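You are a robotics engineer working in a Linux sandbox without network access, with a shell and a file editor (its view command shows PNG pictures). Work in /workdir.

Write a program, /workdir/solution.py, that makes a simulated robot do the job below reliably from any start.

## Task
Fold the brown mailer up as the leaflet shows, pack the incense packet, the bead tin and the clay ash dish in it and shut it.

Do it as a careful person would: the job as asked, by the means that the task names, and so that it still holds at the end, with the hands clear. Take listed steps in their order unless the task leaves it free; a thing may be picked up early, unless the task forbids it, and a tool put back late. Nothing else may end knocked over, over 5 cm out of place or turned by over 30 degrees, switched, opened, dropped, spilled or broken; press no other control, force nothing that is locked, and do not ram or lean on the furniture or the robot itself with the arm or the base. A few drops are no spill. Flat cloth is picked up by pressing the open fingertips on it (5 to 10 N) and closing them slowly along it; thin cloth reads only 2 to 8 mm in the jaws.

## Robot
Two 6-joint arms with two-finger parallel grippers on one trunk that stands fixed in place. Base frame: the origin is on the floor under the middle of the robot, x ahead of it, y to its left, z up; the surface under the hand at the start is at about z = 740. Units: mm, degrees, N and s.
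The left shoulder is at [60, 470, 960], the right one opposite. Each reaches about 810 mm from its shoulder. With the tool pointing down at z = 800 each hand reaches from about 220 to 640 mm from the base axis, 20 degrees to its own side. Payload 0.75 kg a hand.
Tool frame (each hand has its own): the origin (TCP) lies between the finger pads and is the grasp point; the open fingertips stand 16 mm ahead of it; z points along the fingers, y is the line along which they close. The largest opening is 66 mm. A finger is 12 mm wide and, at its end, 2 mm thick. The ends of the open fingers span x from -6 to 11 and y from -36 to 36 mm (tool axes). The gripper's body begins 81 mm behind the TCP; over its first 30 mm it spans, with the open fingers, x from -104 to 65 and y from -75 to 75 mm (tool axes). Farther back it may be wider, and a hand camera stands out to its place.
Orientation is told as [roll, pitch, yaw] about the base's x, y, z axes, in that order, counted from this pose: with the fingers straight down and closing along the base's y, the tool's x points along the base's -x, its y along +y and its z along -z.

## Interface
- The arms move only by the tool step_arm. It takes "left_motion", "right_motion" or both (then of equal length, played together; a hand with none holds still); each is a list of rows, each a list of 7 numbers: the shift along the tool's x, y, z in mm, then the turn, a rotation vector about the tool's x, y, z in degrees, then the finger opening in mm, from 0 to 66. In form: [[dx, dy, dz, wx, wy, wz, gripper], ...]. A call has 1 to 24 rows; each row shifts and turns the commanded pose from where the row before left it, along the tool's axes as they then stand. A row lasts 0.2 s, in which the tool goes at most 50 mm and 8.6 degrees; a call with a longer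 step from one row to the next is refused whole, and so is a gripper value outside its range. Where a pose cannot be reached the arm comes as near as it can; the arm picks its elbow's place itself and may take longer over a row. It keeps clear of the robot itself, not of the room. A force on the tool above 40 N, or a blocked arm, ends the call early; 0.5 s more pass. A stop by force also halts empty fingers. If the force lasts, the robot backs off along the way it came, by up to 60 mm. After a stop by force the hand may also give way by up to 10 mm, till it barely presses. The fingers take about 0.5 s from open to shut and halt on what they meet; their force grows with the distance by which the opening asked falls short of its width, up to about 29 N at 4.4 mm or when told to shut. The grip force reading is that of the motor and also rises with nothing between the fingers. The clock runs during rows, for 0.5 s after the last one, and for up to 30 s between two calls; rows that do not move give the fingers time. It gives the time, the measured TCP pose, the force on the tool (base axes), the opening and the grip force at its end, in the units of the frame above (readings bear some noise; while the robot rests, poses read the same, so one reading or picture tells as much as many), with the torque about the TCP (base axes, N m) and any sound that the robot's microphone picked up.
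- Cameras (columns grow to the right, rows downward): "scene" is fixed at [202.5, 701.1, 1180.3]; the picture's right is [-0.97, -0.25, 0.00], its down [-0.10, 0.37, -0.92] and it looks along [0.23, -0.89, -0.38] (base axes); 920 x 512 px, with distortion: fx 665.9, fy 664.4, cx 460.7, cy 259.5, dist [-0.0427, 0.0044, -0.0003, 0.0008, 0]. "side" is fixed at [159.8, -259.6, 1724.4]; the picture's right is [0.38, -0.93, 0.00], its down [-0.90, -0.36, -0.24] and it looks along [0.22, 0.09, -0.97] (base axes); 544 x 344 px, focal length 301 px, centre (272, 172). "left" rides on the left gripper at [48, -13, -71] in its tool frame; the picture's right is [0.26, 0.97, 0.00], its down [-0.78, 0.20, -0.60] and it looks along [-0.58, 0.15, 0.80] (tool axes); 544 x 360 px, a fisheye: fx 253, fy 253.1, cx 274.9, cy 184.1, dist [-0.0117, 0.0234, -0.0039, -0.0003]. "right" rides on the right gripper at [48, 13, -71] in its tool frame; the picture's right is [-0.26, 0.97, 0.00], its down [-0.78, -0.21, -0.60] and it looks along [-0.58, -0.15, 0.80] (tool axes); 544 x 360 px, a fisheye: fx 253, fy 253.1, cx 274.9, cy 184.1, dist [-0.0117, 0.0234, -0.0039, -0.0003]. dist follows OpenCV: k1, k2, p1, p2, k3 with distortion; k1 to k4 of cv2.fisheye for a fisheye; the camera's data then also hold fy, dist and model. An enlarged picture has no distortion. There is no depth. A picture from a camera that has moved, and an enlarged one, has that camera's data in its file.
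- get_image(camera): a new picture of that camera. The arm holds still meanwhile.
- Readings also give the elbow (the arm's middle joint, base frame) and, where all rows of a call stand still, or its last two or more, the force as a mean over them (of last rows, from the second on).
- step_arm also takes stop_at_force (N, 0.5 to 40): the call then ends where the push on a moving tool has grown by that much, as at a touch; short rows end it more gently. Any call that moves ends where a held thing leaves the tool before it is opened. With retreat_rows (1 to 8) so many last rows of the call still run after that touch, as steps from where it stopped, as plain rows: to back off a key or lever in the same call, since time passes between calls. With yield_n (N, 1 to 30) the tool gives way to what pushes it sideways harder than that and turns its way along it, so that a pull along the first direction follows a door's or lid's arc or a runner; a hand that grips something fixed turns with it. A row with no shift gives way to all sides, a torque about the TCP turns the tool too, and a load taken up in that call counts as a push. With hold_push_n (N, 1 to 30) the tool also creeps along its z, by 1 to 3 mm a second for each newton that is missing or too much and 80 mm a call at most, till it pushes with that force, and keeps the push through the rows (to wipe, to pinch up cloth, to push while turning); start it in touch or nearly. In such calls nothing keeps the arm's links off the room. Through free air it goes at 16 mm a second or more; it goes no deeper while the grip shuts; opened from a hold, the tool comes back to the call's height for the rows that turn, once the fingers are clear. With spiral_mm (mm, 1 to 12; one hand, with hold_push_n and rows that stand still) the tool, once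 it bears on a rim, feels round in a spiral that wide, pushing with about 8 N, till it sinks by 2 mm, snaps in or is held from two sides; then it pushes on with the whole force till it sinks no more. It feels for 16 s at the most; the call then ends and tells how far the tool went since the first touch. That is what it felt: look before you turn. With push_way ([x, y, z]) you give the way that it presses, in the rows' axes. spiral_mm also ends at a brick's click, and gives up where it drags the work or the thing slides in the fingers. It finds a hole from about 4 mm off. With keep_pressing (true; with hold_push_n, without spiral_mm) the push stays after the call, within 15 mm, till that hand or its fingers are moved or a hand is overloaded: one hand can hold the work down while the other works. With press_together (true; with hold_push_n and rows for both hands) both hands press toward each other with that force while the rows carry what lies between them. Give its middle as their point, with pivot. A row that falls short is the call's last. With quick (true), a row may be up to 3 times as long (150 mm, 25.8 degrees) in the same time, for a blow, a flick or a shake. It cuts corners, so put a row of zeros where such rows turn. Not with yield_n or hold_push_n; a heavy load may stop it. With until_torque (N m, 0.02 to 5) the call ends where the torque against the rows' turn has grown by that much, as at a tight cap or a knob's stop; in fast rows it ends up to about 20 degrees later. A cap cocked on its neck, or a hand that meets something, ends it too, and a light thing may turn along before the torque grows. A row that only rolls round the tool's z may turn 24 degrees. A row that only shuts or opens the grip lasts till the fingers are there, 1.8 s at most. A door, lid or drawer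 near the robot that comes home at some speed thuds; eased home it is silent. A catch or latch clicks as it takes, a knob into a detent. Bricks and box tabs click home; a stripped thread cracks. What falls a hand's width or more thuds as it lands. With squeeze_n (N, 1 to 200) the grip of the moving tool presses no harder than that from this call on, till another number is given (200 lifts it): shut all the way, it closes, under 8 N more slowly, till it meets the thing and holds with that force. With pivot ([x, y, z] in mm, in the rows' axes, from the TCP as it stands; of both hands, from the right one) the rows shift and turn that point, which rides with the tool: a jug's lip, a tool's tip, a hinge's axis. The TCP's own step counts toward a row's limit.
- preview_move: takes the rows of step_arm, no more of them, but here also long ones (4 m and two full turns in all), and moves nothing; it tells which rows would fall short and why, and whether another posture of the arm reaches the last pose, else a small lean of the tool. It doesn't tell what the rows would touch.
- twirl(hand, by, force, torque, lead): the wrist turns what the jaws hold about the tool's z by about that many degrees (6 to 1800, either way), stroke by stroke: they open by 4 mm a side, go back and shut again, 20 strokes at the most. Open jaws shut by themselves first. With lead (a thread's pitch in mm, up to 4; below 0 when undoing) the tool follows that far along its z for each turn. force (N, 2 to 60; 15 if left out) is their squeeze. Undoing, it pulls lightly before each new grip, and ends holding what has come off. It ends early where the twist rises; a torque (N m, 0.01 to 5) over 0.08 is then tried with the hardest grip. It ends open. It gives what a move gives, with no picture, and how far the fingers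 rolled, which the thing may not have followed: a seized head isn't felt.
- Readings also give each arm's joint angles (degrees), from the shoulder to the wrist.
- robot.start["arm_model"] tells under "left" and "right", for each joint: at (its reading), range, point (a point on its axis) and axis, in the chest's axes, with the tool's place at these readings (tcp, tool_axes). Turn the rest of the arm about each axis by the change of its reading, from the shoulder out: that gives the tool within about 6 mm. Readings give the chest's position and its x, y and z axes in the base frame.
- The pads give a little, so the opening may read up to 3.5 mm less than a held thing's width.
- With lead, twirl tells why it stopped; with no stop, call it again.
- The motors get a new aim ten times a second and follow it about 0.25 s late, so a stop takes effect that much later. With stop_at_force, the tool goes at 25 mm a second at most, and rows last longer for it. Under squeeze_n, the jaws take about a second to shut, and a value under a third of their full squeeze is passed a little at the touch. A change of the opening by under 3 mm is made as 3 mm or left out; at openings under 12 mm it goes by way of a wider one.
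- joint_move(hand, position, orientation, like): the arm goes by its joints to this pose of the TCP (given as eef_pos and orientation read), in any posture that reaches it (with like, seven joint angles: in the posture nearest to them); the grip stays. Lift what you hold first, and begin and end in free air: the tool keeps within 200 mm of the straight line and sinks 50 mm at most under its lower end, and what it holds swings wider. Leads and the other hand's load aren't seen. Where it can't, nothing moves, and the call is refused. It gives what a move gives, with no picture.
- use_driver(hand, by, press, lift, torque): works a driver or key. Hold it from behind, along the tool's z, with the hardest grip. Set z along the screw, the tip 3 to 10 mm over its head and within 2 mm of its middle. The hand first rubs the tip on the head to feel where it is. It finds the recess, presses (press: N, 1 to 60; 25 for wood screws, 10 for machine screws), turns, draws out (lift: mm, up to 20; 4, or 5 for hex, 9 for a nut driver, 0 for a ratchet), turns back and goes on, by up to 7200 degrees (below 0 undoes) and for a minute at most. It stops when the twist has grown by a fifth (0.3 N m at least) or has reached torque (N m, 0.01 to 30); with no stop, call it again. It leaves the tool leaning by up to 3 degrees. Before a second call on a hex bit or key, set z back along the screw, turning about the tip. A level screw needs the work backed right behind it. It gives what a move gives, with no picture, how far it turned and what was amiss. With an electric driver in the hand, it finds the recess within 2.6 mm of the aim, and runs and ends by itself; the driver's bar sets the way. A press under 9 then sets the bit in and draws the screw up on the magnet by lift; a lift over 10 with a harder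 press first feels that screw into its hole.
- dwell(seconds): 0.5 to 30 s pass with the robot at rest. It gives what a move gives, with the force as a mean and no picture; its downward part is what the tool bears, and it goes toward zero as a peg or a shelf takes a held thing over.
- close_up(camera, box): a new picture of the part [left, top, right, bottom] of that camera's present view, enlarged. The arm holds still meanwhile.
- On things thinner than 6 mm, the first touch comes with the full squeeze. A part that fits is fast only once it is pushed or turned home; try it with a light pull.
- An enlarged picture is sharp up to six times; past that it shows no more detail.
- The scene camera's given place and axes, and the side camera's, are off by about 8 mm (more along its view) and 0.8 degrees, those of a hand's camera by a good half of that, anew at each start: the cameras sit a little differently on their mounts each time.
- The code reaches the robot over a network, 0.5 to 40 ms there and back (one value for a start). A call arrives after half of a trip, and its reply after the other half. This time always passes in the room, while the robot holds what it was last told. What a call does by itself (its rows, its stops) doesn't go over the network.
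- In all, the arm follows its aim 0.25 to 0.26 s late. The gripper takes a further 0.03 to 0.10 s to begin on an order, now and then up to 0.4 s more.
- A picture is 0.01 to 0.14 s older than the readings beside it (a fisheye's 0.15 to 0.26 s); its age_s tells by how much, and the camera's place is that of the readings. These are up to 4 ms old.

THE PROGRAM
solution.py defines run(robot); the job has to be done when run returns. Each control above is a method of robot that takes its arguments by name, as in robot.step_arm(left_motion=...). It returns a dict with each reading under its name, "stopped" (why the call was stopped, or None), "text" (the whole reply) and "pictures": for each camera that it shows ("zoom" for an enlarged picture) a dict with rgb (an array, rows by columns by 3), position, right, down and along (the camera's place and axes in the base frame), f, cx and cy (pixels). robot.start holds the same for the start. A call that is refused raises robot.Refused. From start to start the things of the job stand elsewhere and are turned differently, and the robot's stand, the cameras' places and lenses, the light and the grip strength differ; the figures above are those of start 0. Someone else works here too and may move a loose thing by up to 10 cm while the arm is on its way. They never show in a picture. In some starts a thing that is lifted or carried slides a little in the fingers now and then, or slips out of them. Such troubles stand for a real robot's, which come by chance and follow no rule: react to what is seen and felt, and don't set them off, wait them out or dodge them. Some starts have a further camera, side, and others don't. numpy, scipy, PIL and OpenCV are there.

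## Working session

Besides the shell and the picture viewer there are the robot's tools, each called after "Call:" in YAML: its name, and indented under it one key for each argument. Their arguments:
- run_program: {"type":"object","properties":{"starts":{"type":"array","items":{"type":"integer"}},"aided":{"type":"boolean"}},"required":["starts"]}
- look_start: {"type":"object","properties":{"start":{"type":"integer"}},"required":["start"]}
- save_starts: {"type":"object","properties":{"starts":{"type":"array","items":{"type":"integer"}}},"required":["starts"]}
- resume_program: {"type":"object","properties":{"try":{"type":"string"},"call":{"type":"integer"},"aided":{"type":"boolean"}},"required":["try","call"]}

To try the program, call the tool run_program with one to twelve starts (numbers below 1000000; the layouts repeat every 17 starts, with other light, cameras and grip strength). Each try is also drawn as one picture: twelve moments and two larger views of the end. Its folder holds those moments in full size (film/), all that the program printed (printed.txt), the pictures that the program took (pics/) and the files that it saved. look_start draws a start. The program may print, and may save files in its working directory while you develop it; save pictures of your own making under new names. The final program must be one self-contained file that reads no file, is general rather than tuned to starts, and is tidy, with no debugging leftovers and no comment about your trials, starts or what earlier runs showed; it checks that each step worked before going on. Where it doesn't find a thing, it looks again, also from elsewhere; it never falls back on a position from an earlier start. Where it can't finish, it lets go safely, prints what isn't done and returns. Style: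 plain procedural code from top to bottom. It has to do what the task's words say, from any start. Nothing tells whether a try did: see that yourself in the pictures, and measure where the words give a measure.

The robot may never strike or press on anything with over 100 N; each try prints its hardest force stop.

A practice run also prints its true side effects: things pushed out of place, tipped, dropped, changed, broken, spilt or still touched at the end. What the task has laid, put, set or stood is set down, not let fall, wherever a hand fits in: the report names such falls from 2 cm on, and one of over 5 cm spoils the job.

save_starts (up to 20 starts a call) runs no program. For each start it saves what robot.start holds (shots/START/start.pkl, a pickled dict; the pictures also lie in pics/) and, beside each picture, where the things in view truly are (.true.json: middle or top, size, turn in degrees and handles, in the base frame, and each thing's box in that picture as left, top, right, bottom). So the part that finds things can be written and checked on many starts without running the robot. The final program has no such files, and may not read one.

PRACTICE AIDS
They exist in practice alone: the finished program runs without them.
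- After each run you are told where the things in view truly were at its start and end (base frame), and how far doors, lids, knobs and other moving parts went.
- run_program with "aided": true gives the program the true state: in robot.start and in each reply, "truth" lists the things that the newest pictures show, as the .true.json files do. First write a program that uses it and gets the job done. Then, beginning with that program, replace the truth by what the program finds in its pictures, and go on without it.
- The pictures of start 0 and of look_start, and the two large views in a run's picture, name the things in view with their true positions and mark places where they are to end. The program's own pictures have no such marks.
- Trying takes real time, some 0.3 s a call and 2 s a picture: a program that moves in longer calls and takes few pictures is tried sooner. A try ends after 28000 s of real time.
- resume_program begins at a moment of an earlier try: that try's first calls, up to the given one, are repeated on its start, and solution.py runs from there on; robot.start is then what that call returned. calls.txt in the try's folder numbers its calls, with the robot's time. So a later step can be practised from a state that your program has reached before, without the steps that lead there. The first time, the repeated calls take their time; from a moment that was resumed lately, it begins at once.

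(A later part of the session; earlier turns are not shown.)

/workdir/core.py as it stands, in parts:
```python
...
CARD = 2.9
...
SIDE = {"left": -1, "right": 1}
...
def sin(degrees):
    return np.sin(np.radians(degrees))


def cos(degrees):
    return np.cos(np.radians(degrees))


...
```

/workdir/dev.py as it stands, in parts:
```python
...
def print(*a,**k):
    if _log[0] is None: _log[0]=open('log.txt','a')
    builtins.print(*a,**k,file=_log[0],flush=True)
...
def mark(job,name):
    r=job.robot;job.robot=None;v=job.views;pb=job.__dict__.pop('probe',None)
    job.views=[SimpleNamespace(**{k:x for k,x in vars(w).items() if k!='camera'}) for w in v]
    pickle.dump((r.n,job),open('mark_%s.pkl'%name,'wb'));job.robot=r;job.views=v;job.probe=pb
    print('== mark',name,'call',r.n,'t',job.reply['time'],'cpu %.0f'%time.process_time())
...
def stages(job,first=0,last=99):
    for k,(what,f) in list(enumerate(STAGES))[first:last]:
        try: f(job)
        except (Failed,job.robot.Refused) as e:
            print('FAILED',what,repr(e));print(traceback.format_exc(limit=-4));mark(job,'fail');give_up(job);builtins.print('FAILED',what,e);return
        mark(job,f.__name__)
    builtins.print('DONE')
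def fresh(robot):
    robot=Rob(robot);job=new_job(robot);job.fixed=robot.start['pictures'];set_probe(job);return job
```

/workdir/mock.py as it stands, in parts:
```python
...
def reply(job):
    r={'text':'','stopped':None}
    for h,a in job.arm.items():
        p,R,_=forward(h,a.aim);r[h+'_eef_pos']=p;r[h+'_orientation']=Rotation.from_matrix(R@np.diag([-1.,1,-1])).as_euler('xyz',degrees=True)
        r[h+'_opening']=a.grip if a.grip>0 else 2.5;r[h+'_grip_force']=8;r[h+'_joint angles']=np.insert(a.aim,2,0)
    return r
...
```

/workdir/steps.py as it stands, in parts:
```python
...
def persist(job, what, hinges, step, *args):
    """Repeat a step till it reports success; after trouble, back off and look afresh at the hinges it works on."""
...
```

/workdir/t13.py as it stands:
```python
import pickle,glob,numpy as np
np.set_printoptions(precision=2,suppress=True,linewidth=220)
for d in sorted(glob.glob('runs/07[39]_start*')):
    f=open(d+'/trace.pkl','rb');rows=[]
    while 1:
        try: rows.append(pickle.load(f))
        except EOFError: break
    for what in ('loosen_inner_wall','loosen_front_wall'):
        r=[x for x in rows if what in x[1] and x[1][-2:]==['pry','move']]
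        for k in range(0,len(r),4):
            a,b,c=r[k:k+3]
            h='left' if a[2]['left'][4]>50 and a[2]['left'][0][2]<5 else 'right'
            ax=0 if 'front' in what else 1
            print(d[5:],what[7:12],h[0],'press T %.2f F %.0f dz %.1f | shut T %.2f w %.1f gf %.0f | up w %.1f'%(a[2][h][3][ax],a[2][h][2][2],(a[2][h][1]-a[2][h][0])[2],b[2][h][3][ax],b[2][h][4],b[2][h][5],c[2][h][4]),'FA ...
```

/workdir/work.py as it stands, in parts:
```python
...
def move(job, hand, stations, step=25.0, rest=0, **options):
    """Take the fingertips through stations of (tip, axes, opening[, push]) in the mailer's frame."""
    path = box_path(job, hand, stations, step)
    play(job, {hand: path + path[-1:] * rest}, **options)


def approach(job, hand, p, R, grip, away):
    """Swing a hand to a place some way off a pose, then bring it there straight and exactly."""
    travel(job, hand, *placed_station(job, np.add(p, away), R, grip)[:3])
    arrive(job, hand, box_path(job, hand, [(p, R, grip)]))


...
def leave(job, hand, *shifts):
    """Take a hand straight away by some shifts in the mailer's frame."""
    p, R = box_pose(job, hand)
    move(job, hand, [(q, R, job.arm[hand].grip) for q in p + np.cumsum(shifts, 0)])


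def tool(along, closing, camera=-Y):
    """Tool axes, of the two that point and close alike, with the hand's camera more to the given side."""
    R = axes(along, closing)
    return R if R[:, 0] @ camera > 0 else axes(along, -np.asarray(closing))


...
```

View /workdir/a.png

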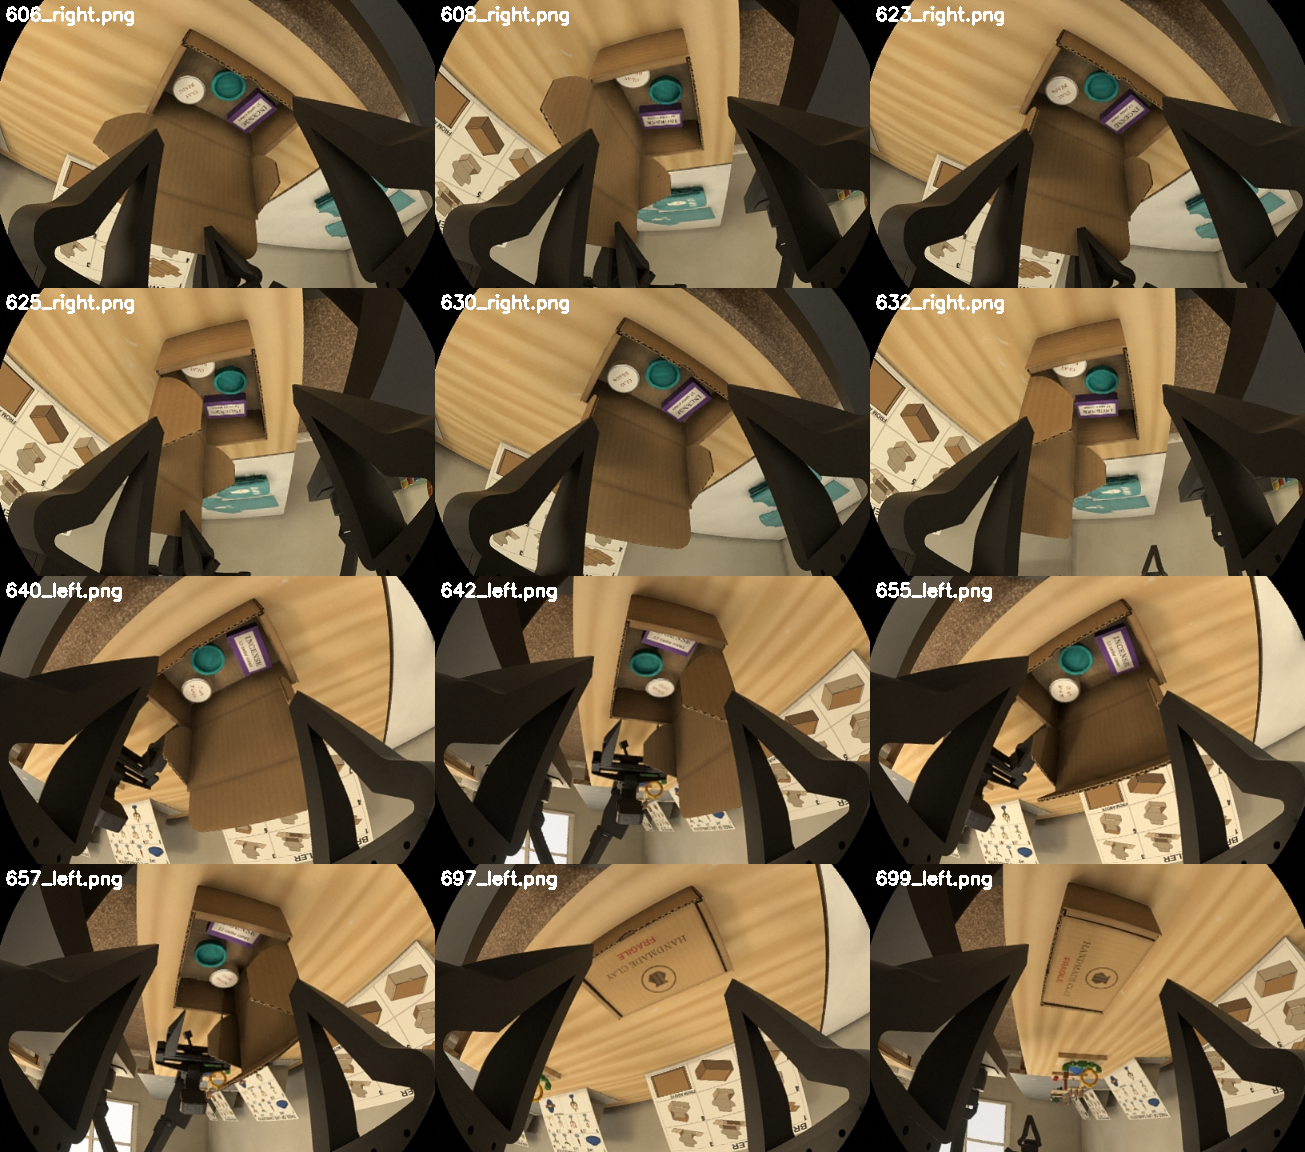

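```bash
cd /workdir && grep -h "turn_in_wing\|turn_in_flap\|shut_lid" runs/079_start*/log.txt runs/073_start*/log.txt | cut -c1-170 | grep "lw=\|rw=" ; grep -n "SIZES\|THING_HEIGHT" see.py | head; python3 t13.py | grep front
```

```text
[542 t1033] turn_in_wing l2 0.92 [370.9  32.  -89.8] err [2.9 2.  0.2] tilt 0 lw=95/94
[570 t1092] turn_in_wing r2 0.92 [374.8  32.1 -90.3] err [3.8 1.1 0.7] tilt 0 rw=95/94
[551 t1048] turn_in_wing l2 0.96 [372.   30.9 -90.7] err [ 6.  -0.1 -0.7] tilt 0 lw=94/94
[581 t1109] turn_in_wing r2 0.84 [370.4  34.8 -91.2] err [ 6.4 -0.2  0.8] tilt 0 rw=92/91
[534 t981] turn_in_wing l2 0.95 [368.4  28.9 -89.4] err [-1.6 -4.1 -0.4] tilt 0 lw=98/97
[564 t1041] turn_in_wing r2 0.89 [373.1  27.7 -89.8] err [ 0.1 -4.3  0.2] tilt 0 rw=96/95
[517 t982] turn_in_wing l2 0.92 [369.   34.7 -89.8] err [0.  1.7 0.2] tilt 0 lw=96/96
[546 t1042] turn_in_wing r2 0.93 [370.1  32.1 -90. ] err [-0.9  0.1 -0. ] tilt 0 rw=95/94
[539 t1020] turn_in_wing l2 0.96 [370.   30.8 -90.6] err [-0.  -1.2 -0.6] tilt 0 lw=95/94
[569 t1082] turn_in_wing r2 0.93 [371.7  33.1 -90.5] err [-0.3 -0.9 -0.5] tilt 0 rw=96/95
[521 t972] turn_in_wing l2 0.88 [373.6  36.  -88.9] err [8.6 2.  0.1] tilt 0 lw=95/94
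[551 t1032] turn_in_wing r2 0.85 [373.2  37.2 -89.3] err [ 8.2  2.2 -0.3] tilt 0 rw=92/91
[524 t982] turn_in_wing l2 0.96 [372.3  24.  -91. ] err [3.3 2.  0. ] tilt 0 lw=96/94
[554 t1042] turn_in_wing r2 0.94 [370.3  27.5 -90.5] err [4.3 0.5 0.5] tilt 0 rw=98/97
[482 t923] turn_in_wing l2 0.93 [366.7  29.  -91.4] err [-3.3 -0.  -0.4] tilt 0 lw=96/95
[511 t983] turn_in_wing r2 0.92 [365.4  30.6 -91.9] err [-3.6 -0.4  0.1] tilt 0 rw=95/94
[518 t947] turn_in_wing l2 0.92 [372.5  27.2 -91. ] err [ 3.5 -1.8 -0. ] tilt 0 lw=97/94
[547 t1006] turn_in_wing r2 0.89 [374.5  30.8 -92.1] err [ 3.5 -2.2 -0.1] tilt 0 rw=96/95
37:SIZES = {"incense packet": (70, 44), "bead tin": (50, 50), "clay ash dish": (49, 49)}
38:THING_HEIGHT = 17.5
60:    (length, width), u, v = SIZES[name], x * cos(yaw) + y * sin(yaw), y * cos(yaw) - x * sin(yaw)
75:    top = {tint: from_above(camera, image, points + THING_HEIGHT * Z) for tint, image in tints.items()}
84:        foot = np.minimum(from_above(camera, body, points + THING_HEIGHT * Z), from_above(camera, body, points))
106:    return SimpleNamespace(name=name, place=place, yaw=yaw, score=score, width=SIZES[name][1])
073_start0 front l press T 0.84 F 26 dz -1.1 | shut T 0.69 w 56.1 gf 9 | up w 55.9 
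073_start3 front l press T 0.60 F 28 dz 1.3 | shut T 1.01 w 57.6 gf 9 | up w 57.4 
073_start5 front l press T 0.77 F 23 dz -0.0 | shut T 0.70 w 57.2 gf 11 | up w 56.9 
073_start7 front l press T 0.80 F 25 dz -0.2 | shut T 0.86 w 56.2 gf 9 | up w 41.3 FAIL
073_start7 front l press T 0.80 F 24 dz -0.2 | shut T 0.81 w 57.8 gf 8 | up w 57.6 
079_start0 front l press T -0.01 F 27 dz -1.0 | shut T 0.31 w 57.5 gf 8 | up w 57.3 
079_start1 front l press T 0.91 F 29 dz -0.3 | shut T 0.77 w 58.5 gf 8 | up w 58.3 
079_start10 front l press T 0.80 F 26 dz 0.3 | shut T 0.93 w 55.0 gf 10 | up w 41.0 FAIL
079_start10 front l press T 0.84 F 26 dz 0.3 | shut T 0.81 w 57.4 gf 10 | up w 57.1 
079_start2 front l press T -0.04 F 25 dz 0.4 | shut T -0.13 w 62.9 gf 10 | up w 42.9 FAIL
079_start2 front l press T -0.12 F 29 dz 0.6 | shut T 0.58 w 58.5 gf 10 | up w 58.0 
079_start3 front l press T 0.79 F 27 dz 1.4 | shut T 0.94 w 57.6 gf 10 | up w 57.4 
079_start4 front l press T 0.82 F 24 dz -0.9 | shut T 0.89 w 58.0 gf 8 | up w 40.9 FAIL
079_start4 front l press T 0.60 F 27 dz -1.0 | shut T 0.84 w 58.6 gf 8 | up w 58.6 
079_start6 front l press T 0.30 F 29 dz 0.4 | shut T 0.79 w 58.9 gf 10 | up w 58.9 
079_start7 front l press T 0.83 F 26 dz -0.2 | shut T 0.81 w 56.6 gf 9 | up w 56.4 
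079_start8 front l press T 0.79 F 25 dz 1.1 | shut T 0.79 w 57.4 gf 9 | up w 42.1 FAIL
079_start8 front l press T 0.83 F 27 dz 0.8 | shut T 0.84 w 59.1 gf 8 | up w 43.8 FAIL
079_start8 front l press T -0.06 F 24 dz 0.9 | shut T 0.79 w 59.5 gf 9 | up w 59.2 
079_start9 front l press T 0.66 F 25 dz 0.2 | shut T 0.76 w 57.7 gf 8 | up w 57.4 
```

```bash
cd /workdir && cat fit.py | sed -n 120,205p; cat runs/081_start1018/printed.txt; sed -n 1,400p runs/081_start1018/calls.txt | tail -60 | cut -c1-200
```

```text
    pose, score = posed(state), -0.005 * (np.linalg.norm(shifts, axis=1) + 2 * np.abs(yaws)[:, None])
    for sight in sights:
        index, _, _, layer, weight = (values[::3] for values in marks_in(sight, state, pose))
        middle, camera = np.array([*state[:2], 0]), nudged(sight.camera, sight.change)
        for row, yaw in zip(score, yaws):
            at = project(camera, (pose[2][index] - middle) @ turn(Z, yaw).T + middle + shifts[:, None])
            row += (sample(sight.free, at) * (sample(sight.wide, at + layer) - 1)) @ weight
    row, column = np.unravel_index(score.argmax(), score.shape)
    return state + np.r_[shifts[column, :2], yaws[row], np.zeros(len(HINGES))]


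def search_hinge(sights, state, name):
    """The state with the angle of one hinge that fits the pictures best."""
    k, most = 3 + HINGES.index(name), 40 if name.endswith(("inner", "top")) else 125
    tried = [np.where(np.arange(len(state)) == k, angle, state) for angle in np.r_[state[k], np.arange(-21, most, 3.0)]]
    return max(tried, key=lambda other: agreement(sights, other).sum() - 0.03 * abs(other[k] - state[k]))


def refine(sights, state, doubt, reaches):
    """Move a state, and the cameras a little, till the marks lie on edges."""
    count, first, offsets = len(state), state, np.arange(-8, 8.1, 0.5)
    prior = np.diag(1 / np.r_[doubt, [1, 1, 1, 0.35, 0.35, 0.35] * len(sights)] ** 2)
    for reach in reaches:
        pose, rows = posed(state), []
        motion = np.stack([posed(state + 0.01 * e)[2] - pose[2] for e in np.eye(count)], -1) * 100
        for k, sight in enumerate(sights):
            index, at, across, layer, weight = marks_in(sight, state, pose)
            camera, points = nudged(sight.camera, sight.change), pose[2][index]
            grid = (at + layer)[:, None] + offsets[:, None] * across[:, None]
            answer = sample(sight.strong, grid) * (np.abs(offsets) <= reach + 1)
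            distance, strength = nearest_peaks(answer, offsets, reach)
            gain = np.stack([np.sum((project(camera, points + 0.1 * e) - at) * across, 1) * 10 for e in np.eye(3)], 1)
            slope = np.zeros((len(index), len(prior)))
            slope[:, :count] = np.einsum("ni,nij->nj", gain, motion[index])
            slope[:, count + 6 * k:][:, :6] = np.c_[-gain, np.radians(np.cross(gain, points - camera["position"]))]
            rows.append((slope, distance, 0.15 * weight * strength))
        so_far = np.concatenate([state - first] + [sight.change for sight in sights])
        step = robust_step(*map(np.concatenate, zip(*rows)), max(1.5, reach / 2), prior, so_far)[0]
        state = state + step[:count]
        for sight, change in zip(sights, step[count:].reshape(-1, 6)):
            sight.change = sight.change + change
    return state


def match_mailer(sights, state, firm, unsure, reach):
    """The share of the marks that lie on edges in some pictures at best, and the mailer's state then."""
    doubt = np.r_[5, 5, 2, [0.3 if name in firm else 5 for name in HINGES]]
    for sight in sights:
        sight.change = np.zeros(6)
    state = search_lie(sights, state, reach)
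    for reaches in ((6, 5, 4), (4, 3, 2.5, 2)):
        for name in unsure:
            state = search_hinge(sights, state, name)
        state = refine(sights, search_lie(sights, state, 12), doubt, reaches)
    values = agreement(sights, state)
    return np.sum(values > 0) / max(len(values), 150), state


LOOKOUTS = [((90, -130, 280), (0, 10, 40)), ((210, -55, 240), (0, 0, 40)), ((170, -90, 340), (0, 10, 40))]


def look(job, hand, *unsure):
    """Measure with a free hand's camera how the mailer lies and is folded; gives the first of the pictures."""
    sights, mirror = [], np.array([SIDE[hand], 1, 1])
    states = [np.r_[job.lie, [job.angles[name] for name in HINGES]]]
    if not job.holds and 8 < job.angles["back"] < 60:
        states = [np.r_[job.lie, tipped, states[0][4:]] for tipped in (0, job.angles["back"])]
    loose = [name for name in HINGES if name not in job.firm]
    for eye, target in LOOKOUTS:
        view = view_from(job, hand, job.origin + job.frame @ (mirror * eye), job.origin + job.frame @ (mirror * target))
        sights.append(new_sight(view.camera, {h: (true_joints(job, h), job.reply[h + "_opening"]) for h in SIDE}))
        if len(sights) == 1:
            continue
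        share, found = 0, states[0]
        for hinges, reach, wanted in ((unsure, 24, 1), (unsure, 120, 0.72), (loose, 120, 0.66)):
            for state in states if share < wanted else []:
                score, fitted = match_mailer(sights, state, job.firm, hinges, reach)
                if score > share + 0.03:
                    share, found = score, fitted
        job.probe(("look", hand, unsure, found, share, sights))
        moved = np.linalg.norm(found[:3] - job.lie) > 15
        if share > (0.7 if len(sights) < len(LOOKOUTS) else 0.62) + 0.07 * moved:
            set_lie(job, found[:3])
            job.angles.update((name, angle) for name, angle in zip(HINGES, found[3:]) if name in loose + ["base"])
            return sights[0].camera
    raise Failed("could not make out the mailer")
Not yet done: pry up the front wall
Not yet done: pry up the front wall
Not yet done: pry up the front wall
Not yet done: pry up the front wall
Stopped: could not pry up the front wall. Not done: raise its front and back; fold its ears in; roll and lock its sides; pack it; fold its wings; shut it.
169 278.6 s step_arm
170 282.8 s step_arm
171 284.9 s step_arm
172 285.8 s step_arm
173 291.1 s step_arm
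174 291.1 s get_image
175 293.6 s step_arm
176 293.6 s get_image
177 299.4 s step_arm
178 300.1 s step_arm
179 301.2 s step_arm
180 301.9 s step_arm
181 302.6 s step_arm
182 303.3 s step_arm
183 305.2 s step_arm
184 305.9 s step_arm
185 307.6 s step_arm
186 311.7 s step_arm
187 313.8 s step_arm
188 314.7 s step_arm
189 320.1 s step_arm
190 320.1 s get_image
191 322.6 s step_arm
192 322.6 s get_image
193 328.4 s step_arm
194 329.2 s step_arm
195 330.5 s step_arm
196 331.2 s step_arm
197 331.9 s step_arm
198 332.6 s step_arm
199 334.5 s step_arm
200 335.3 s step_arm
201 337.0 s step_arm
202 341.1 s step_arm
203 343.3 s step_arm
204 344.2 s step_arm
205 349.5 s step_arm
206 349.5 s get_image
207 352.0 s step_arm
208 352.0 s get_image
209 357.7 s step_arm
210 358.4 s step_arm
211 359.6 s step_arm
212 360.3 s step_arm
213 361.0 s step_arm
214 361.8 s step_arm
215 363.9 s step_arm
216 364.6 s step_arm
217 366.8 s step_arm
218 370.9 s step_arm
219 373.0 s step_arm
220 373.9 s step_arm
221 379.3 s step_arm
222 379.3 s get_image
223 381.7 s step_arm
224 381.7 s get_image
225 384.2 s step_arm
226 386.2 s step_arm
227 387.5 s step_arm
228 390.8 s step_arm
```

```bash
cd /workdir && cp solution.py fallback_081.py && python3 - <<'E'
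from ed import *
import inspect,ed
print(inspect.getsource(ed))
E
cat > xp.py <<'E'
from dev import *
import work,steps
def pry(job, hand, pivot, out, length, angle):
    grip, pivot, press = min(66.0, length + 5), np.array([*pivot, CARD]), -26 * Z
    flat = -np.degrees((CARD - 0.5) / grip)
    log=[]
    def note(t):
        r=job.reply
        log.append('%s T%.2f w%.1f'%(t,job.frame @ np.cross(Z, out) @ r[hand + "_wrist_torque"],r[hand+'_opening']))
    def pose(angle, width):
        across = out * cos(angle) + Z * sin(angle)
        return pivot + across * width / 2, tool(out * sin(angle) - Z * cos(angle), across, -Y - 0.1 * SIDE[hand] * X)
    p, R = pose(flat, grip)
    approach(job, hand, p + 6 * Z, R, grip, 50 * Z)
    note('hover')
    move(job, hand, [(p, R, grip), (p, R, grip, press)], step=5)
    note('press')
    for _ in range(4):
        if job.frame @ np.cross(Z, out) @ job.reply[hand + "_wrist_torque"] < 0.6:
            break
        flat -= 0.6
        move(job, hand, [(*pose(flat, grip), grip, press)])
        note('r')
    move(job, hand, [(*pose(flat, length), length - 15, press)], rest=5, squeeze_n=10)
    note('| shut')
    for k in range(6):
        flat+=0.5
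        move(job, hand, [(*pose(flat, length), length - 15, press)])
        note('u')
    width = job.reply[hand + "_opening"]
    caught = abs(width - length) < 9 and job.reply[hand + "_grip_force"] > 4
    if caught:
        for a in np.linspace(flat, angle, 5)[1:]:
            move(job, hand, [(*pose(a, width), length - 15, press)], step=10)
            note('| a%.0f'%a)
    else: angle=flat
    width = job.reply[hand + "_opening"]
    caught = caught and width > length - 10
    print('PRY',hand,out,'OK' if caught else 'FAIL',' '.join(log))
    grip = min(66.0, width + 5)
    p, R = pose(angle, grip)
    move(job, hand, [(*pose(angle, width), grip, press), (p, R, grip, press / 3), (p + 3 * Z, R, grip)], step=10,
         rest=1, squeeze_n=200)
    leave(job, hand, 15 * Z - 20 * R[:, 2])
    return caught
steps.pry=pry
def prys(job):
    for hand in ("right", "left"):
        persist(job, "pry up the %s inner wall" % hand, [hand + " inner"], loosen_inner_wall, hand)
    mark(job,'inner')
    persist(job, "pry up the front wall", ["front"], loosen_front_wall)
E
cat > solution.py <<'E'
import sys; sys.path.insert(0,'/workdir')
from xp import *
def run(robot):
    job=fresh(robot); stages(job,0,2)
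    try: prys(job)
    except Failed as e: builtins.print('FAILED',e)
E
```

```text
import re
def sub(f,a,b,n=1):
    s=open(f).read(); assert a in s,(f,a); open(f,'w').write(s.replace(a,b) if n==0 else s.replace(a,b,n))
def cut(f,name,new=''):
    s=open(f).read();m=re.search(r'^def %s\(.*?(?=^(def |[A-Z_]+ = |# ---)|\Z)'%name,s,flags=re.S|re.M);assert m,name
    open(f,'w').write((s[:m.start()]+(new.strip('\n')+'\n\n\n' if new else '')+s[m.end():]).rstrip('\n')+'\n')
```

Call:
run_program:
  starts: [1018,1005,1015,1016]
  aided: true

```text
start 1018: the program ran to its end; ended at 306 s after 210 calls; force stops 0; side effects: mailer is still touched; mailer front is still touched; mailer back is still touched; picture: runs/082_start1018/film.png
truly, at the start (base frame, mm): brown mailer middle [342.0, -92.0, 741.0], turned -92.0 degrees; incense packet middle [436.0, -360.0, 749.0], turned 11.0 degrees; brown mailer inside top [346.0, -92.0, 743.0], turned -92.0 degrees; bead tin middle [267.0, 169.0, 749.0], turned -30.0 degrees; clay ash dish middle [425.0, -445.0, 748.0], turned 13.0 degrees; clay bough middle [425.0, -555.0, 784.0], turned 0.0 degrees; brown mailer left outer wall middle [348.0, 33.0, 741.0], turned to -0.0 degrees (shut 90.0, open 0.0); brown mailer left wall top middle [349.0, 67.0, 741.0], turned to 0.0 degrees (shut 90.0, open 0.0); clay wreath middle [467.0, -613.0, 809.0], turned 0.0 degrees; clay trunk middle [370.0, -613.0, 810.0], turned -90.0 degrees; brown mailer left inner wall middle [351.0, 102.0, 741.0], turned to 0.0 degrees (shut 90.0, open 0.0); brown mailer left back ear middle [431.0, 18.0, 741.0], turned to 0.0 degrees (shut 90.0, open 0.0); brown mailer left front ear middle [263.0, 25.0, 741.0], turned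 to -0.0 degrees (shut 90.0, open 0.0); pegged painting block middle [425.0, -585.0, 756.0], turned -90.0 degrees; brown mailer right inner wall middle [334.0, -286.0, 741.0], turned to 0.0 degrees (shut 90.0, open 0.0); brown mailer back wall middle [428.0, -96.0, 741.0], turned to -0.0 degrees (shut 90.0, open 0.0)
truly, at the end (base frame, mm): brown mailer middle [368.0, 29.0, 755.0], turned -90.0 degrees; incense packet middle [436.0, -360.0, 749.0], turned 11.0 degrees; brown mailer inside top [372.0, 29.0, 755.0], turned -90.0 degrees; bead tin middle [525.0, 227.0, 749.0], turned -30.0 degrees; clay ash dish middle [425.0, -445.0, 748.0], turned 13.0 degrees; brown mailer right back ear middle [451.0, -84.0, 742.0], turned to 0.9 degrees (shut 90.0, open 0.0); brown mailer front wall middle [289.0, 28.0, 784.0], turned to 20.4 degrees (shut 90.0, open 0.0); brown mailer right lid wing middle [536.0, -75.0, 742.0], turned to 0.7 degrees (shut 90.0, open 0.0); brown mailer left front ear middle [289.0, 142.0, 784.0], turned to 0.0 degrees (shut 90.0, open 0.0); brown mailer back wall middle [452.0, 29.0, 742.0], turned to 12.8 degrees (shut 90.0, open 0.0); brown mailer lid middle [536.0, 30.0, 742.0], turned to 0.2 degrees (shut 90.0, open 0.0); brown mailer right outer wall middle [369.0, -96.0, 754.0], turned to 2.1 degrees (shut 90.0, open 0.0); brown mailer left outer wall middle [367.0, 154.0, 756.0], turned to 0.3 degrees (shut 90.0, open 0.0); brown mailer right wall top middle [369.0, -131.0, 755.0], turned to -0.8 degrees (shut 90.0, open 0.0); brown mailer left wall top middle [367.0, 189.0, 757.0], turned to -0.6 degrees (shut 90.0, open 0.0); brown mailer right inner wall middle [371.0, -164.0, 763.0], turned to 14.1 degrees (shut 90.0, open 0.0)
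truly, parts that move: brown mailer left outer wall turns from 90 (shut) to 0 (open) degrees: -0 at the start, -0.2 to 0.4 on the way, 0.3 at the end; brown mailer left wall top turns from 90 (shut) to 0 (open) degrees: 0 at the start, -0.7 to 1.3 on the way, -0.6 at the end; brown mailer left inner wall turns from 90 (shut) to 0 (open) degrees: 0 at the start, 0 to 39.8 on the way, 15.4 at the end; brown mailer left back ear turns from 90 (shut) to 0 (open) degrees: 0 at the start, 0 to 0.2 on the way, 0.2 at the end; brown mailer left front ear turns from 90 (shut) to 0 (open) degrees: -0 at the start, -0 to 0.1 on the way, 0 at the end; brown mailer right inner wall turns from 90 (shut) to 0 (open) degrees: 0 at the start, 0 to 39 on the way, 14.1 at the end; brown mailer back wall turns from 90 (shut) to 0 (open) degrees: -0 at the start, -0.1 to 12.8 on the way, 12.8 at the end; brown mailer right wall top turns from 90 (shut) to 0 (open) degrees: 0 at the start, -0.9 to 1.2 on the way, -0.8 at the end
DONE
Not yet done: pry up the front wall
Not yet done: pry up the front wall

start 1005: the program ran to its end; ended at 367 s after 249 calls; force stops 0; side effects: mailer is still touched; mailer back is still touched; picture: runs/082_start1005/film.png
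truly, at the start (base frame, mm): brown mailer middle [361.0, 95.0, 741.0], turned -79.0 degrees; incense packet middle [426.0, -223.0, 749.0], turned -178.0 degrees; brown mailer inside top [365.0, 96.0, 743.0], turned -79.0 degrees; bead tin middle [434.0, 375.0, 749.0], turned 172.0 degrees; clay ash dish middle [540.0, -129.0, 748.0], turned 169.0 degrees; brown mailer right inner wall middle [397.0, -95.0, 741.0], turned to 0.0 degrees (shut 90.0, open 0.0); brown mailer right wall top middle [391.0, -62.0, 741.0], turned to 0.0 degrees (shut 90.0, open 0.0); brown mailer right front ear middle [300.0, -32.0, 741.0], turned to -0.0 degrees (shut 90.0, open 0.0); brown mailer right outer wall middle [384.0, -28.0, 741.0], turned to -0.0 degrees (shut 90.0, open 0.0); brown mailer right back ear middle [465.0, -1.0, 741.0], turned to 0.0 degrees (shut 90.0, open 0.0); brown mailer left outer wall middle [338.0, 218.0, 741.0], turned to -0.0 degrees (shut 90.0, open 0.0); brown mailer left wall top middle [331.0, 252.0, 741.0], turned to 0.0 degrees (shut 90.0, open 0.0); brown mailer left inner wall middle [325.0, 286.0, 741.0], turned to 0.0 degrees (shut 90.0, open 0.0); brown mailer front wall middle [277.0, 79.0, 741.0], turned to 0.0 degrees (shut 90.0, open 0.0); brown mailer left back ear middle [423.0, 223.0, 741.0], turned to 0.0 degrees (shut 90.0, open 0.0); brown mailer left front ear middle [257.0, 191.0, 741.0], turned to -0.0 degrees (shut 90.0, open 0.0)
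truly, at the end (base frame, mm): brown mailer middle [375.0, 41.0, 755.0], turned -90.0 degrees; incense packet middle [448.0, -260.0, 749.0], turned -178.0 degrees; brown mailer inside top [380.0, 41.0, 756.0], turned -90.0 degrees; bead tin middle [434.0, 375.0, 749.0], turned 172.0 degrees; clay ash dish middle [539.0, -210.0, 748.0], turned 169.0 degrees; brown mailer right back ear middle [457.0, -73.0, 742.0], turned to 1.3 degrees (shut 90.0, open 0.0); brown mailer front wall middle [297.0, 41.0, 785.0], turned to 20.4 degrees (shut 90.0, open 0.0); brown mailer right lid wing middle [543.0, -65.0, 742.0], turned to 1.0 degrees (shut 90.0, open 0.0); brown mailer left front ear middle [299.0, 155.0, 786.0], turned to 0.3 degrees (shut 90.0, open 0.0); brown mailer back wall middle [460.0, 41.0, 743.0], turned to 12.7 degrees (shut 90.0, open 0.0); brown mailer lid middle [543.0, 40.0, 743.0], turned to 0.3 degrees (shut 90.0, open 0.0); brown mailer right outer wall middle [375.0, -84.0, 754.0], turned to 1.9 degrees (shut 90.0, open 0.0); brown mailer left outer wall middle [376.0, 166.0, 757.0], turned to 0.1 degrees (shut 90.0, open 0.0); brown mailer right wall top middle [375.0, -119.0, 755.0], turned to -0.9 degrees (shut 90.0, open 0.0); brown mailer left wall top middle [377.0, 201.0, 758.0], turned to -0.7 degrees (shut 90.0, open 0.0); brown mailer right inner wall middle [376.0, -152.0, 762.0], turned to 14.2 degrees (shut 90.0, open 0.0)
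truly, parts that move: brown mailer right inner wall turns from 90 (shut) to 0 (open) degrees: 0 at the start, 0 to 40.1 on the way, 14.2 at the end; brown mailer right wall top turns from 90 (shut) to 0 (open) degrees: 0 at the start, -1.2 to 0.2 on the way, -0.9 at the end; brown mailer right front ear turns from 90 (shut) to 0 (open) degrees: -0 at the start, -0 to 0.1 on the way, 0.1 at the end; brown mailer right outer wall turns from 90 (shut) to 0 (open) degrees: -0 at the start, -0.1 to 1.9 on the way, 1.9 at the end; brown mailer right back ear turns from 90 (shut) to 0 (open) degrees: 0 at the start, 0 to 1.3 on the way, 1.3 at the end; brown mailer left outer wall turns from 90 (shut) to 0 (open) degrees: -0 at the start, -0.2 to 0.1 on the way, 0.1 at the end; brown mailer left wall top turns from 90 (shut) to 0 (open) degrees: 0 at the start, -0.9 to 1.4 on the way, -0.7 at the end; brown mailer left inner wall turns from 90 (shut) to 0 (open) degrees: 0 at the start, 0 to 38.8 on the way, 14.2 at the end
DONE
Not yet done: pry up the front wall
Not yet done: pry up the front wall
Not yet done: pry up the front wall

start 1015: the program ran to its end; ended at 340 s after 221 calls; force stops 0; side effects: mailer back is still touched; picture: runs/082_start1015/film.png
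truly, at the start (base frame, mm): brown mailer middle [357.0, -145.0, 741.0], turned -97.0 degrees; incense packet middle [308.0, -463.0, 749.0], turned -121.0 degrees; brown mailer inside top [361.0, -146.0, 743.0], turned -97.0 degrees; bead tin middle [405.0, 168.0, 749.0], turned 162.0 degrees; clay ash dish middle [497.0, -410.0, 748.0], turned 48.0 degrees; brown mailer left front ear middle [287.0, -22.0, 741.0], turned to -0.0 degrees (shut 90.0, open 0.0); brown mailer left wall top middle [376.0, 13.0, 741.0], turned to 0.0 degrees (shut 90.0, open 0.0); brown mailer left outer wall middle [372.0, -21.0, 741.0], turned to -0.0 degrees (shut 90.0, open 0.0); brown mailer left inner wall middle [381.0, 47.0, 741.0], turned to 0.0 degrees (shut 90.0, open 0.0); brown mailer front wall middle [273.0, -135.0, 741.0], turned to 0.0 degrees (shut 90.0, open 0.0); brown mailer left back ear middle [454.0, -42.0, 741.0], turned to 0.0 degrees (shut 90.0, open 0.0); brown mailer back wall middle [442.0, -156.0, 741.0], turned to -0.0 degrees (shut 90.0, open 0.0); brown mailer right inner wall middle [334.0, -338.0, 741.0], turned to 0.0 degrees (shut 90.0, open 0.0); brown mailer right wall top middle [338.0, -304.0, 741.0], turned to 0.0 degrees (shut 90.0, open 0.0); brown mailer right outer wall middle [342.0, -269.0, 741.0], turned to -0.0 degrees (shut 90.0, open 0.0); brown mailer right front ear middle [260.0, -248.0, 741.0], turned to -0.0 degrees (shut 90.0, open 0.0)
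truly, at the end (base frame, mm): brown mailer middle [369.0, 36.0, 742.0], turned -91.0 degrees; incense packet middle [308.0, -463.0, 749.0], turned -121.0 degrees; brown mailer inside top [373.0, 36.0, 743.0], turned -91.0 degrees; bead tin middle [529.0, 246.0, 749.0], turned 162.0 degrees; clay ash dish middle [497.0, -410.0, 748.0], turned 48.0 degrees; brown mailer right back ear middle [452.0, -78.0, 742.0], turned to 1.4 degrees (shut 90.0, open 0.0); brown mailer right lid wing middle [537.0, -71.0, 742.0], turned to 1.0 degrees (shut 90.0, open 0.0); brown mailer front wall middle [286.0, 37.0, 752.0], turned to 19.3 degrees (shut 90.0, open 0.0); brown mailer back wall middle [455.0, 35.0, 741.0], turned to -0.1 degrees (shut 90.0, open 0.0); brown mailer left front ear middle [288.0, 151.0, 752.0], turned to 0.0 degrees (shut 90.0, open 0.0); brown mailer lid middle [538.0, 34.0, 741.0], turned to 0.1 degrees (shut 90.0, open 0.0); brown mailer right outer wall middle [367.0, -89.0, 742.0], turned to 0.3 degrees (shut 90.0, open 0.0); brown mailer left outer wall middle [370.0, 161.0, 742.0], turned to 0.1 degrees (shut 90.0, open 0.0); brown mailer right wall top middle [367.0, -124.0, 742.0], turned to -0.3 degrees (shut 90.0, open 0.0); brown mailer left wall top middle [371.0, 196.0, 742.0], turned to -0.9 degrees (shut 90.0, open 0.0); brown mailer right inner wall middle [367.0, -157.0, 750.0], turned to 14.9 degrees (shut 90.0, open 0.0)
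truly, parts that move: brown mailer left front ear turns from 90 (shut) to 0 (open) degrees: -0 at the start, -0 to -0 on the way, 0 at the end; brown mailer left wall top turns from 90 (shut) to 0 (open) degrees: 0 at the start, -1 to 1.2 on the way, -0.9 at the end; brown mailer left outer wall turns from 90 (shut) to 0 (open) degrees: -0 at the start, -0.2 to 0.1 on the way, 0.1 at the end; brown mailer left inner wall turns from 90 (shut) to 0 (open) degrees: 0 at the start, 0 to 40.4 on the way, 14.3 at the end; brown mailer front wall turns from 90 (shut) to 0 (open) degrees: 0 at the start, -0.3 to 50.8 on the way, 19.3 at the end; brown mailer left back ear turns from 90 (shut) to 0 (open) degrees: 0 at the start, 0 to 0.1 on the way, 0.1 at the end; brown mailer back wall turns from 90 (shut) to 0 (open) degrees: -0 at the start, -0.1 to 0.1 on the way, -0.1 at the end; brown mailer right inner wall turns from 90 (shut) to 0 (open) degrees: 0 at the start, 0 to 40 on the way, 14.9 at the end
DONE
Not yet done: pry up the front wall

start 1016: the program ran to its end; ended at 326 s after 221 calls; force stops 0; side effects: mailer is still touched; mailer front is still touched; mailer back is still touched; picture: runs/082_start1016/film.png
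truly, at the start (base frame, mm): brown mailer middle [334.0, 12.0, 741.0], turned -72.0 degrees; incense packet middle [500.0, -375.0, 749.0], turned -170.0 degrees; brown mailer inside top [338.0, 13.0, 743.0], turned -72.0 degrees; bead tin middle [446.0, 296.0, 749.0], turned -21.0 degrees; clay ash dish middle [586.0, -210.0, 748.0], turned 59.0 degrees; brown mailer left outer wall middle [295.0, 130.0, 741.0], turned to -0.0 degrees (shut 90.0, open 0.0); brown mailer left back ear middle [378.0, 146.0, 741.0], turned to 0.0 degrees (shut 90.0, open 0.0); brown mailer back wall middle [415.0, 39.0, 741.0], turned to -0.0 degrees (shut 90.0, open 0.0); brown mailer right front ear middle [290.0, -123.0, 741.0], turned to -0.0 degrees (shut 90.0, open 0.0); brown mailer left wall top middle [284.0, 164.0, 741.0], turned to 0.0 degrees (shut 90.0, open 0.0); brown mailer right outer wall middle [373.0, -107.0, 741.0], turned to -0.0 degrees (shut 90.0, open 0.0); brown mailer right wall top middle [384.0, -140.0, 741.0], turned to 0.0 degrees (shut 90.0, open 0.0); brown mailer right inner wall middle [395.0, -173.0, 741.0], turned to 0.0 degrees (shut 90.0, open 0.0); brown mailer left front ear middle [219.0, 93.0, 741.0], turned to -0.0 degrees (shut 90.0, open 0.0); brown mailer left inner wall middle [273.0, 196.0, 741.0], turned to 0.0 degrees (shut 90.0, open 0.0); brown mailer front wall middle [253.0, -15.0, 741.0], turned to 0.0 degrees (shut 90.0, open 0.0)
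truly, at the end (base frame, mm): brown mailer middle [368.0, 35.0, 755.0], turned -89.0 degrees; incense packet middle [500.0, -375.0, 749.0], turned -170.0 degrees; brown mailer inside top [373.0, 35.0, 756.0], turned -89.0 degrees; bead tin middle [448.0, 327.0, 749.0], turned -21.0 degrees; clay ash dish middle [586.0, -210.0, 748.0], turned 59.0 degrees; brown mailer right back ear middle [453.0, -77.0, 742.0], turned to 1.5 degrees (shut 90.0, open 0.0); brown mailer front wall middle [289.0, 33.0, 784.0], turned to 19.8 degrees (shut 90.0, open 0.0); brown mailer right lid wing middle [538.0, -68.0, 741.0], turned to 1.1 degrees (shut 90.0, open 0.0); brown mailer left front ear middle [289.0, 147.0, 786.0], turned to 0.1 degrees (shut 90.0, open 0.0); brown mailer back wall middle [453.0, 36.0, 743.0], turned to 12.7 degrees (shut 90.0, open 0.0); brown mailer lid middle [536.0, 38.0, 743.0], turned to 0.2 degrees (shut 90.0, open 0.0); brown mailer right outer wall middle [371.0, -90.0, 754.0], turned to 2.8 degrees (shut 90.0, open 0.0); brown mailer left outer wall middle [367.0, 160.0, 758.0], turned to 0.1 degrees (shut 90.0, open 0.0); brown mailer right wall top middle [371.0, -125.0, 755.0], turned to -1.2 degrees (shut 90.0, open 0.0); brown mailer left wall top middle [366.0, 195.0, 758.0], turned to -0.6 degrees (shut 90.0, open 0.0); brown mailer right inner wall middle [374.0, -159.0, 762.0], turned to 11.4 degrees (shut 90.0, open 0.0)
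truly, parts that move: brown mailer left outer wall turns from 90 (shut) to 0 (open) degrees: -0 at the start, -0.2 to 0.1 on the way, 0.1 at the end; brown mailer left back ear turns from 90 (shut) to 0 (open) degrees: 0 at the start, 0 to 0.1 on the way, 0.1 at the end; brown mailer back wall turns from 90 (shut) to 0 (open) degrees: -0 at the start, -0.1 to 12.7 on the way, 12.7 at the end; brown mailer right front ear turns from 90 (shut) to 0 (open) degrees: -0 at the start, -0 to 0.2 on the way, 0.2 at the end; brown mailer left wall top turns from 90 (shut) to 0 (open) degrees: 0 at the start, -0.7 to 1.3 on the way, -0.6 at the end; brown mailer right outer wall turns from 90 (shut) to 0 (open) degrees: -0 at the start, -0.1 to 2.8 on the way, 2.8 at the end; brown mailer right wall top turns from 90 (shut) to 0 (open) degrees: 0 at the start, -1.5 to 0.3 on the way, -1.2 at the end; brown mailer right inner wall turns from 90 (shut) to 0 (open) degrees: 0 at the start, 0 to 40.4 on the way, 11.4 at the end
DONE
Not yet done: pry up the front wall
```

```bash
cd /workdir && for d in runs/082_start*; do echo $d; grep -h "PRY\|mark inner\|dragged" $d/log.txt | sed 's/\[ *\([-0-9. ]*\)\]//' | cut -c1-260; done
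```

```text
runs/082_start1005
    dragged [371.2  36.9 -90. ] err [ 0.2 -4.1 -0. ]
PRY right  OK hover T-0.03 w63.4 press T0.72 w63.2 r T0.48 w63.5 | shut T0.78 w56.6 u T0.73 w56.6 u T0.70 w56.6 u T0.73 w56.6 u T0.69 w56.6 u T0.74 w56.6 u T0.74 w56.6 | a10 T0.70 w56.6 | a19 T0.66 w56.6 | a29 T0.52 w56.5 | a38 T0.42 w56.5
PRY left  OK hover T-0.01 w65.9 press T0.37 w65.8 | shut T0.55 w58.9 u T0.91 w58.9 u T0.72 w58.9 u T0.77 w58.7 u T0.76 w58.7 u T0.75 w58.7 u T0.78 w58.7 | a10 T0.75 w58.6 | a19 T0.68 w58.6 | a29 T0.66 w58.4 | a38 T0.57 w58.2
== mark inner call 158 t 235.4 cpu 19
PRY left  FAIL hover T0.01 w63.2 press T-0.41 w63.0 | shut T0.26 w57.3 u T0.71 w57.3 u T0.81 w57.3 u T0.84 w57.3 u T0.76 w57.3 u T0.90 w57.3 u T0.71 w57.3 | a13 T0.83 w57.1 | a25 T0.26 w41.6 | a38 T0.25 w42.9 | a50 T0.12 w42.4
PRY left  FAIL hover T-0.01 w65.9 press T0.72 w65.8 r T-0.61 w65.4 | shut T-0.03 w58.1 u T0.83 w54.9 u T0.88 w54.7 u T1.02 w54.7 u T0.86 w54.7 u T1.00 w54.7 u T0.88 w54.7 | a13 T0.39 w42.2 | a25 T0.31 w41.4 | a38 T0.21 w40.8 | a50 T0.06 w40.2
PRY left  FAIL hover T-0.03 w65.9 press T0.57 w65.8 | shut T0.62 w57.9 u T0.79 w57.9 u T0.87 w57.9 u T0.77 w57.9 u T0.79 w57.9 u T0.78 w57.9 u T0.80 w57.9 | a13 T0.52 w54.4 | a25 T0.31 w43.7 | a38 T0.22 w42.9 | a50 T0.09 w42.2
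PRY left  OK hover T-0.04 w65.9 press T0.79 w65.4 r T-0.45 w65.6 | shut T0.16 w58.4 u T0.96 w58.2 u T0.88 w58.2 u T0.89 w58.2 u T0.93 w58.2 u T0.97 w58.2 u T0.88 w58.2 | a13 T0.95 w58.2 | a25 T0.83 w58.2 | a38 T0.63 w58.1 | a50 T0.47 w58.1
runs/082_start1015
    dragged [374.5  33.7 -89.7] err [-0.5 -0.3  0.3]
    dragged [367.4  36.5 -90. ] err [-0.6 -0.5  0. ]
PRY right  OK hover T-0.00 w66.0 press T0.70 w65.5 r T-0.38 w66.0 | shut T0.64 w55.9 u T0.80 w55.9 u T0.84 w55.9 u T0.96 w55.9 u T0.81 w55.9 u T0.82 w55.9 u T0.83 w55.8 | a10 T0.79 w55.8 | a19 T0.74 w55.8 | a29 T0.66 w55.8 | a38 T0.48 w55.8
PRY left  OK hover T-0.01 w66.0 press T0.66 w65.8 r T-0.45 w65.8 | shut T0.02 w62.7 u T0.79 w56.4 u T0.77 w56.4 u T0.78 w56.4 u T0.79 w56.4 u T0.78 w56.4 u T0.83 w56.4 | a10 T0.84 w56.3 | a19 T0.71 w56.3 | a29 T0.62 w56.3 | a38 T0.47 w56.3
== mark inner call 177 t 277.9 cpu 27
PRY left  FAIL hover T0.05 w61.2 press T0.67 w63.6 r T-0.56 w63.6 | shut T-0.10 w59.8 u T0.48 w53.7 u T0.85 w53.7 u T0.82 w53.7 u T0.85 w53.7 u T0.86 w53.7 u T0.82 w53.7 | a13 T0.42 w43.2 | a25 T0.35 w42.3 | a38 T0.26 w41.7 | a50 T0.09 w41.0
PRY left  OK hover T0.01 w66.0 press T0.84 w65.8 r T-0.11 w65.8 | shut T0.55 w56.3 u T0.86 w56.3 u T0.92 w56.3 u T0.88 w56.3 u T0.92 w56.3 u T0.92 w56.3 u T0.88 w56.3 | a13 T0.99 w56.3 | a25 T0.88 w56.1 | a38 T0.67 w56.1 | a50 T0.51 w56.1
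runs/082_start1016
    dragged [360.2  35.5 -85.2] err [-0.8 -0.5 -0.2]
    dragged [365.7  34.8 -88.8] err [-1.3 -0.2  0.2]
PRY right  OK hover T0.01 w65.5 press T0.60 w65.0 r T-0.50 w65.0 | shut T0.01 w56.4 u T0.90 w55.3 u T0.81 w55.3 u T0.77 w55.3 u T0.79 w55.3 u T0.74 w55.3 u T0.74 w55.3 | a10 T0.78 w55.2 | a19 T0.70 w55.2 | a29 T0.59 w55.1 | a38 T0.43 w55.1
PRY left  OK hover T-0.01 w64.6 press T0.01 w64.6 | shut T0.66 w61.4 u T0.75 w61.4 u T0.80 w61.4 u T0.68 w61.4 u T0.68 w61.4 u T0.68 w61.4 u T0.72 w61.4 | a10 T0.68 w61.1 | a19 T0.61 w60.7 | a29 T0.58 w59.2 | a38 T0.44 w58.4
== mark inner call 178 t 268.6 cpu 27
PRY left  FAIL hover T0.02 w63.4 press T0.74 w63.1 r T-0.25 w63.6 | shut T0.80 w54.2 u T0.97 w54.2 u T0.90 w54.2 u T0.89 w54.2 u T1.15 w54.2 u T0.89 w54.2 u T0.90 w54.2 | a13 T0.49 w49.7 | a25 T0.36 w42.2 | a38 T0.25 w41.5 | a50 T0.04 w40.8
PRY left  OK hover T-0.01 w65.8 press T0.08 w65.8 | shut T0.80 w57.8 u T0.95 w57.8 u T0.85 w57.8 u T0.78 w57.8 u T0.91 w57.8 u T0.79 w57.8 u T0.83 w57.8 | a13 T0.96 w57.8 | a25 T0.85 w57.7 | a38 T0.69 w57.7 | a50 T0.50 w57.7
runs/082_start1018
    dragged [370.   29.  -88.9] err [4.  1.  0.1]
PRY right  OK hover T-0.05 w65.9 press T0.52 w65.5 | shut T0.12 w64.1 u T0.76 w61.9 u T0.76 w61.6 u T0.78 w61.6 u T0.79 w61.6 u T0.78 w61.6 u T0.78 w61.6 | a10 T0.79 w61.6 | a19 T0.74 w60.8 | a29 T0.69 w60.5 | a38 T0.53 w58.3
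PRY left  OK hover T0.00 w65.9 press T0.10 w65.9 | shut T0.67 w59.8 u T0.67 w59.8 u T0.74 w59.8 u T0.69 w59.8 u T0.82 w59.8 u T0.67 w59.4 u T0.71 w59.4 | a10 T0.75 w59.0 | a19 T0.67 w59.0 | a29 T0.59 w58.7 | a38 T0.49 w58.3
== mark inner call 140 t 211.5 cpu 19
PRY left  FAIL hover T0.00 w63.0 press T0.78 w62.6 r T-0.01 w63.4 | shut T0.60 w54.0 u T0.82 w54.0 u T0.89 w54.0 u T0.85 w54.0 u T0.80 w54.0 u T0.87 w54.0 u T0.88 w54.0 | a13 T0.44 w42.5 | a25 T0.31 w41.4 | a38 T0.30 w41.8 | a50 T0.12 w41.0
PRY left  FAIL hover T0.01 w65.9 press T0.85 w65.5 r T-0.34 w65.9 | shut T0.75 w56.5 u T0.85 w56.5 u T0.90 w56.5 u T0.88 w56.5 u T0.89 w56.5 u T0.87 w56.5 u T0.89 w56.5 | a13 T0.89 w56.5 | a25 T0.38 w42.8 | a38 T0.27 w41.8 | a50 T0.13 w41.0
PRY left  OK hover T-0.01 w65.9 press T0.81 w65.9 r T-0.25 w65.9 | shut T0.64 w56.9 u T0.83 w56.9 u T0.86 w56.9 u T1.01 w56.5 u T0.92 w56.5 u T0.89 w56.5 u T0.84 w56.5 | a13 T1.00 w56.5 | a25 T0.88 w56.5 | a38 T0.69 w56.5 | a50 T0.47 w56.5
```

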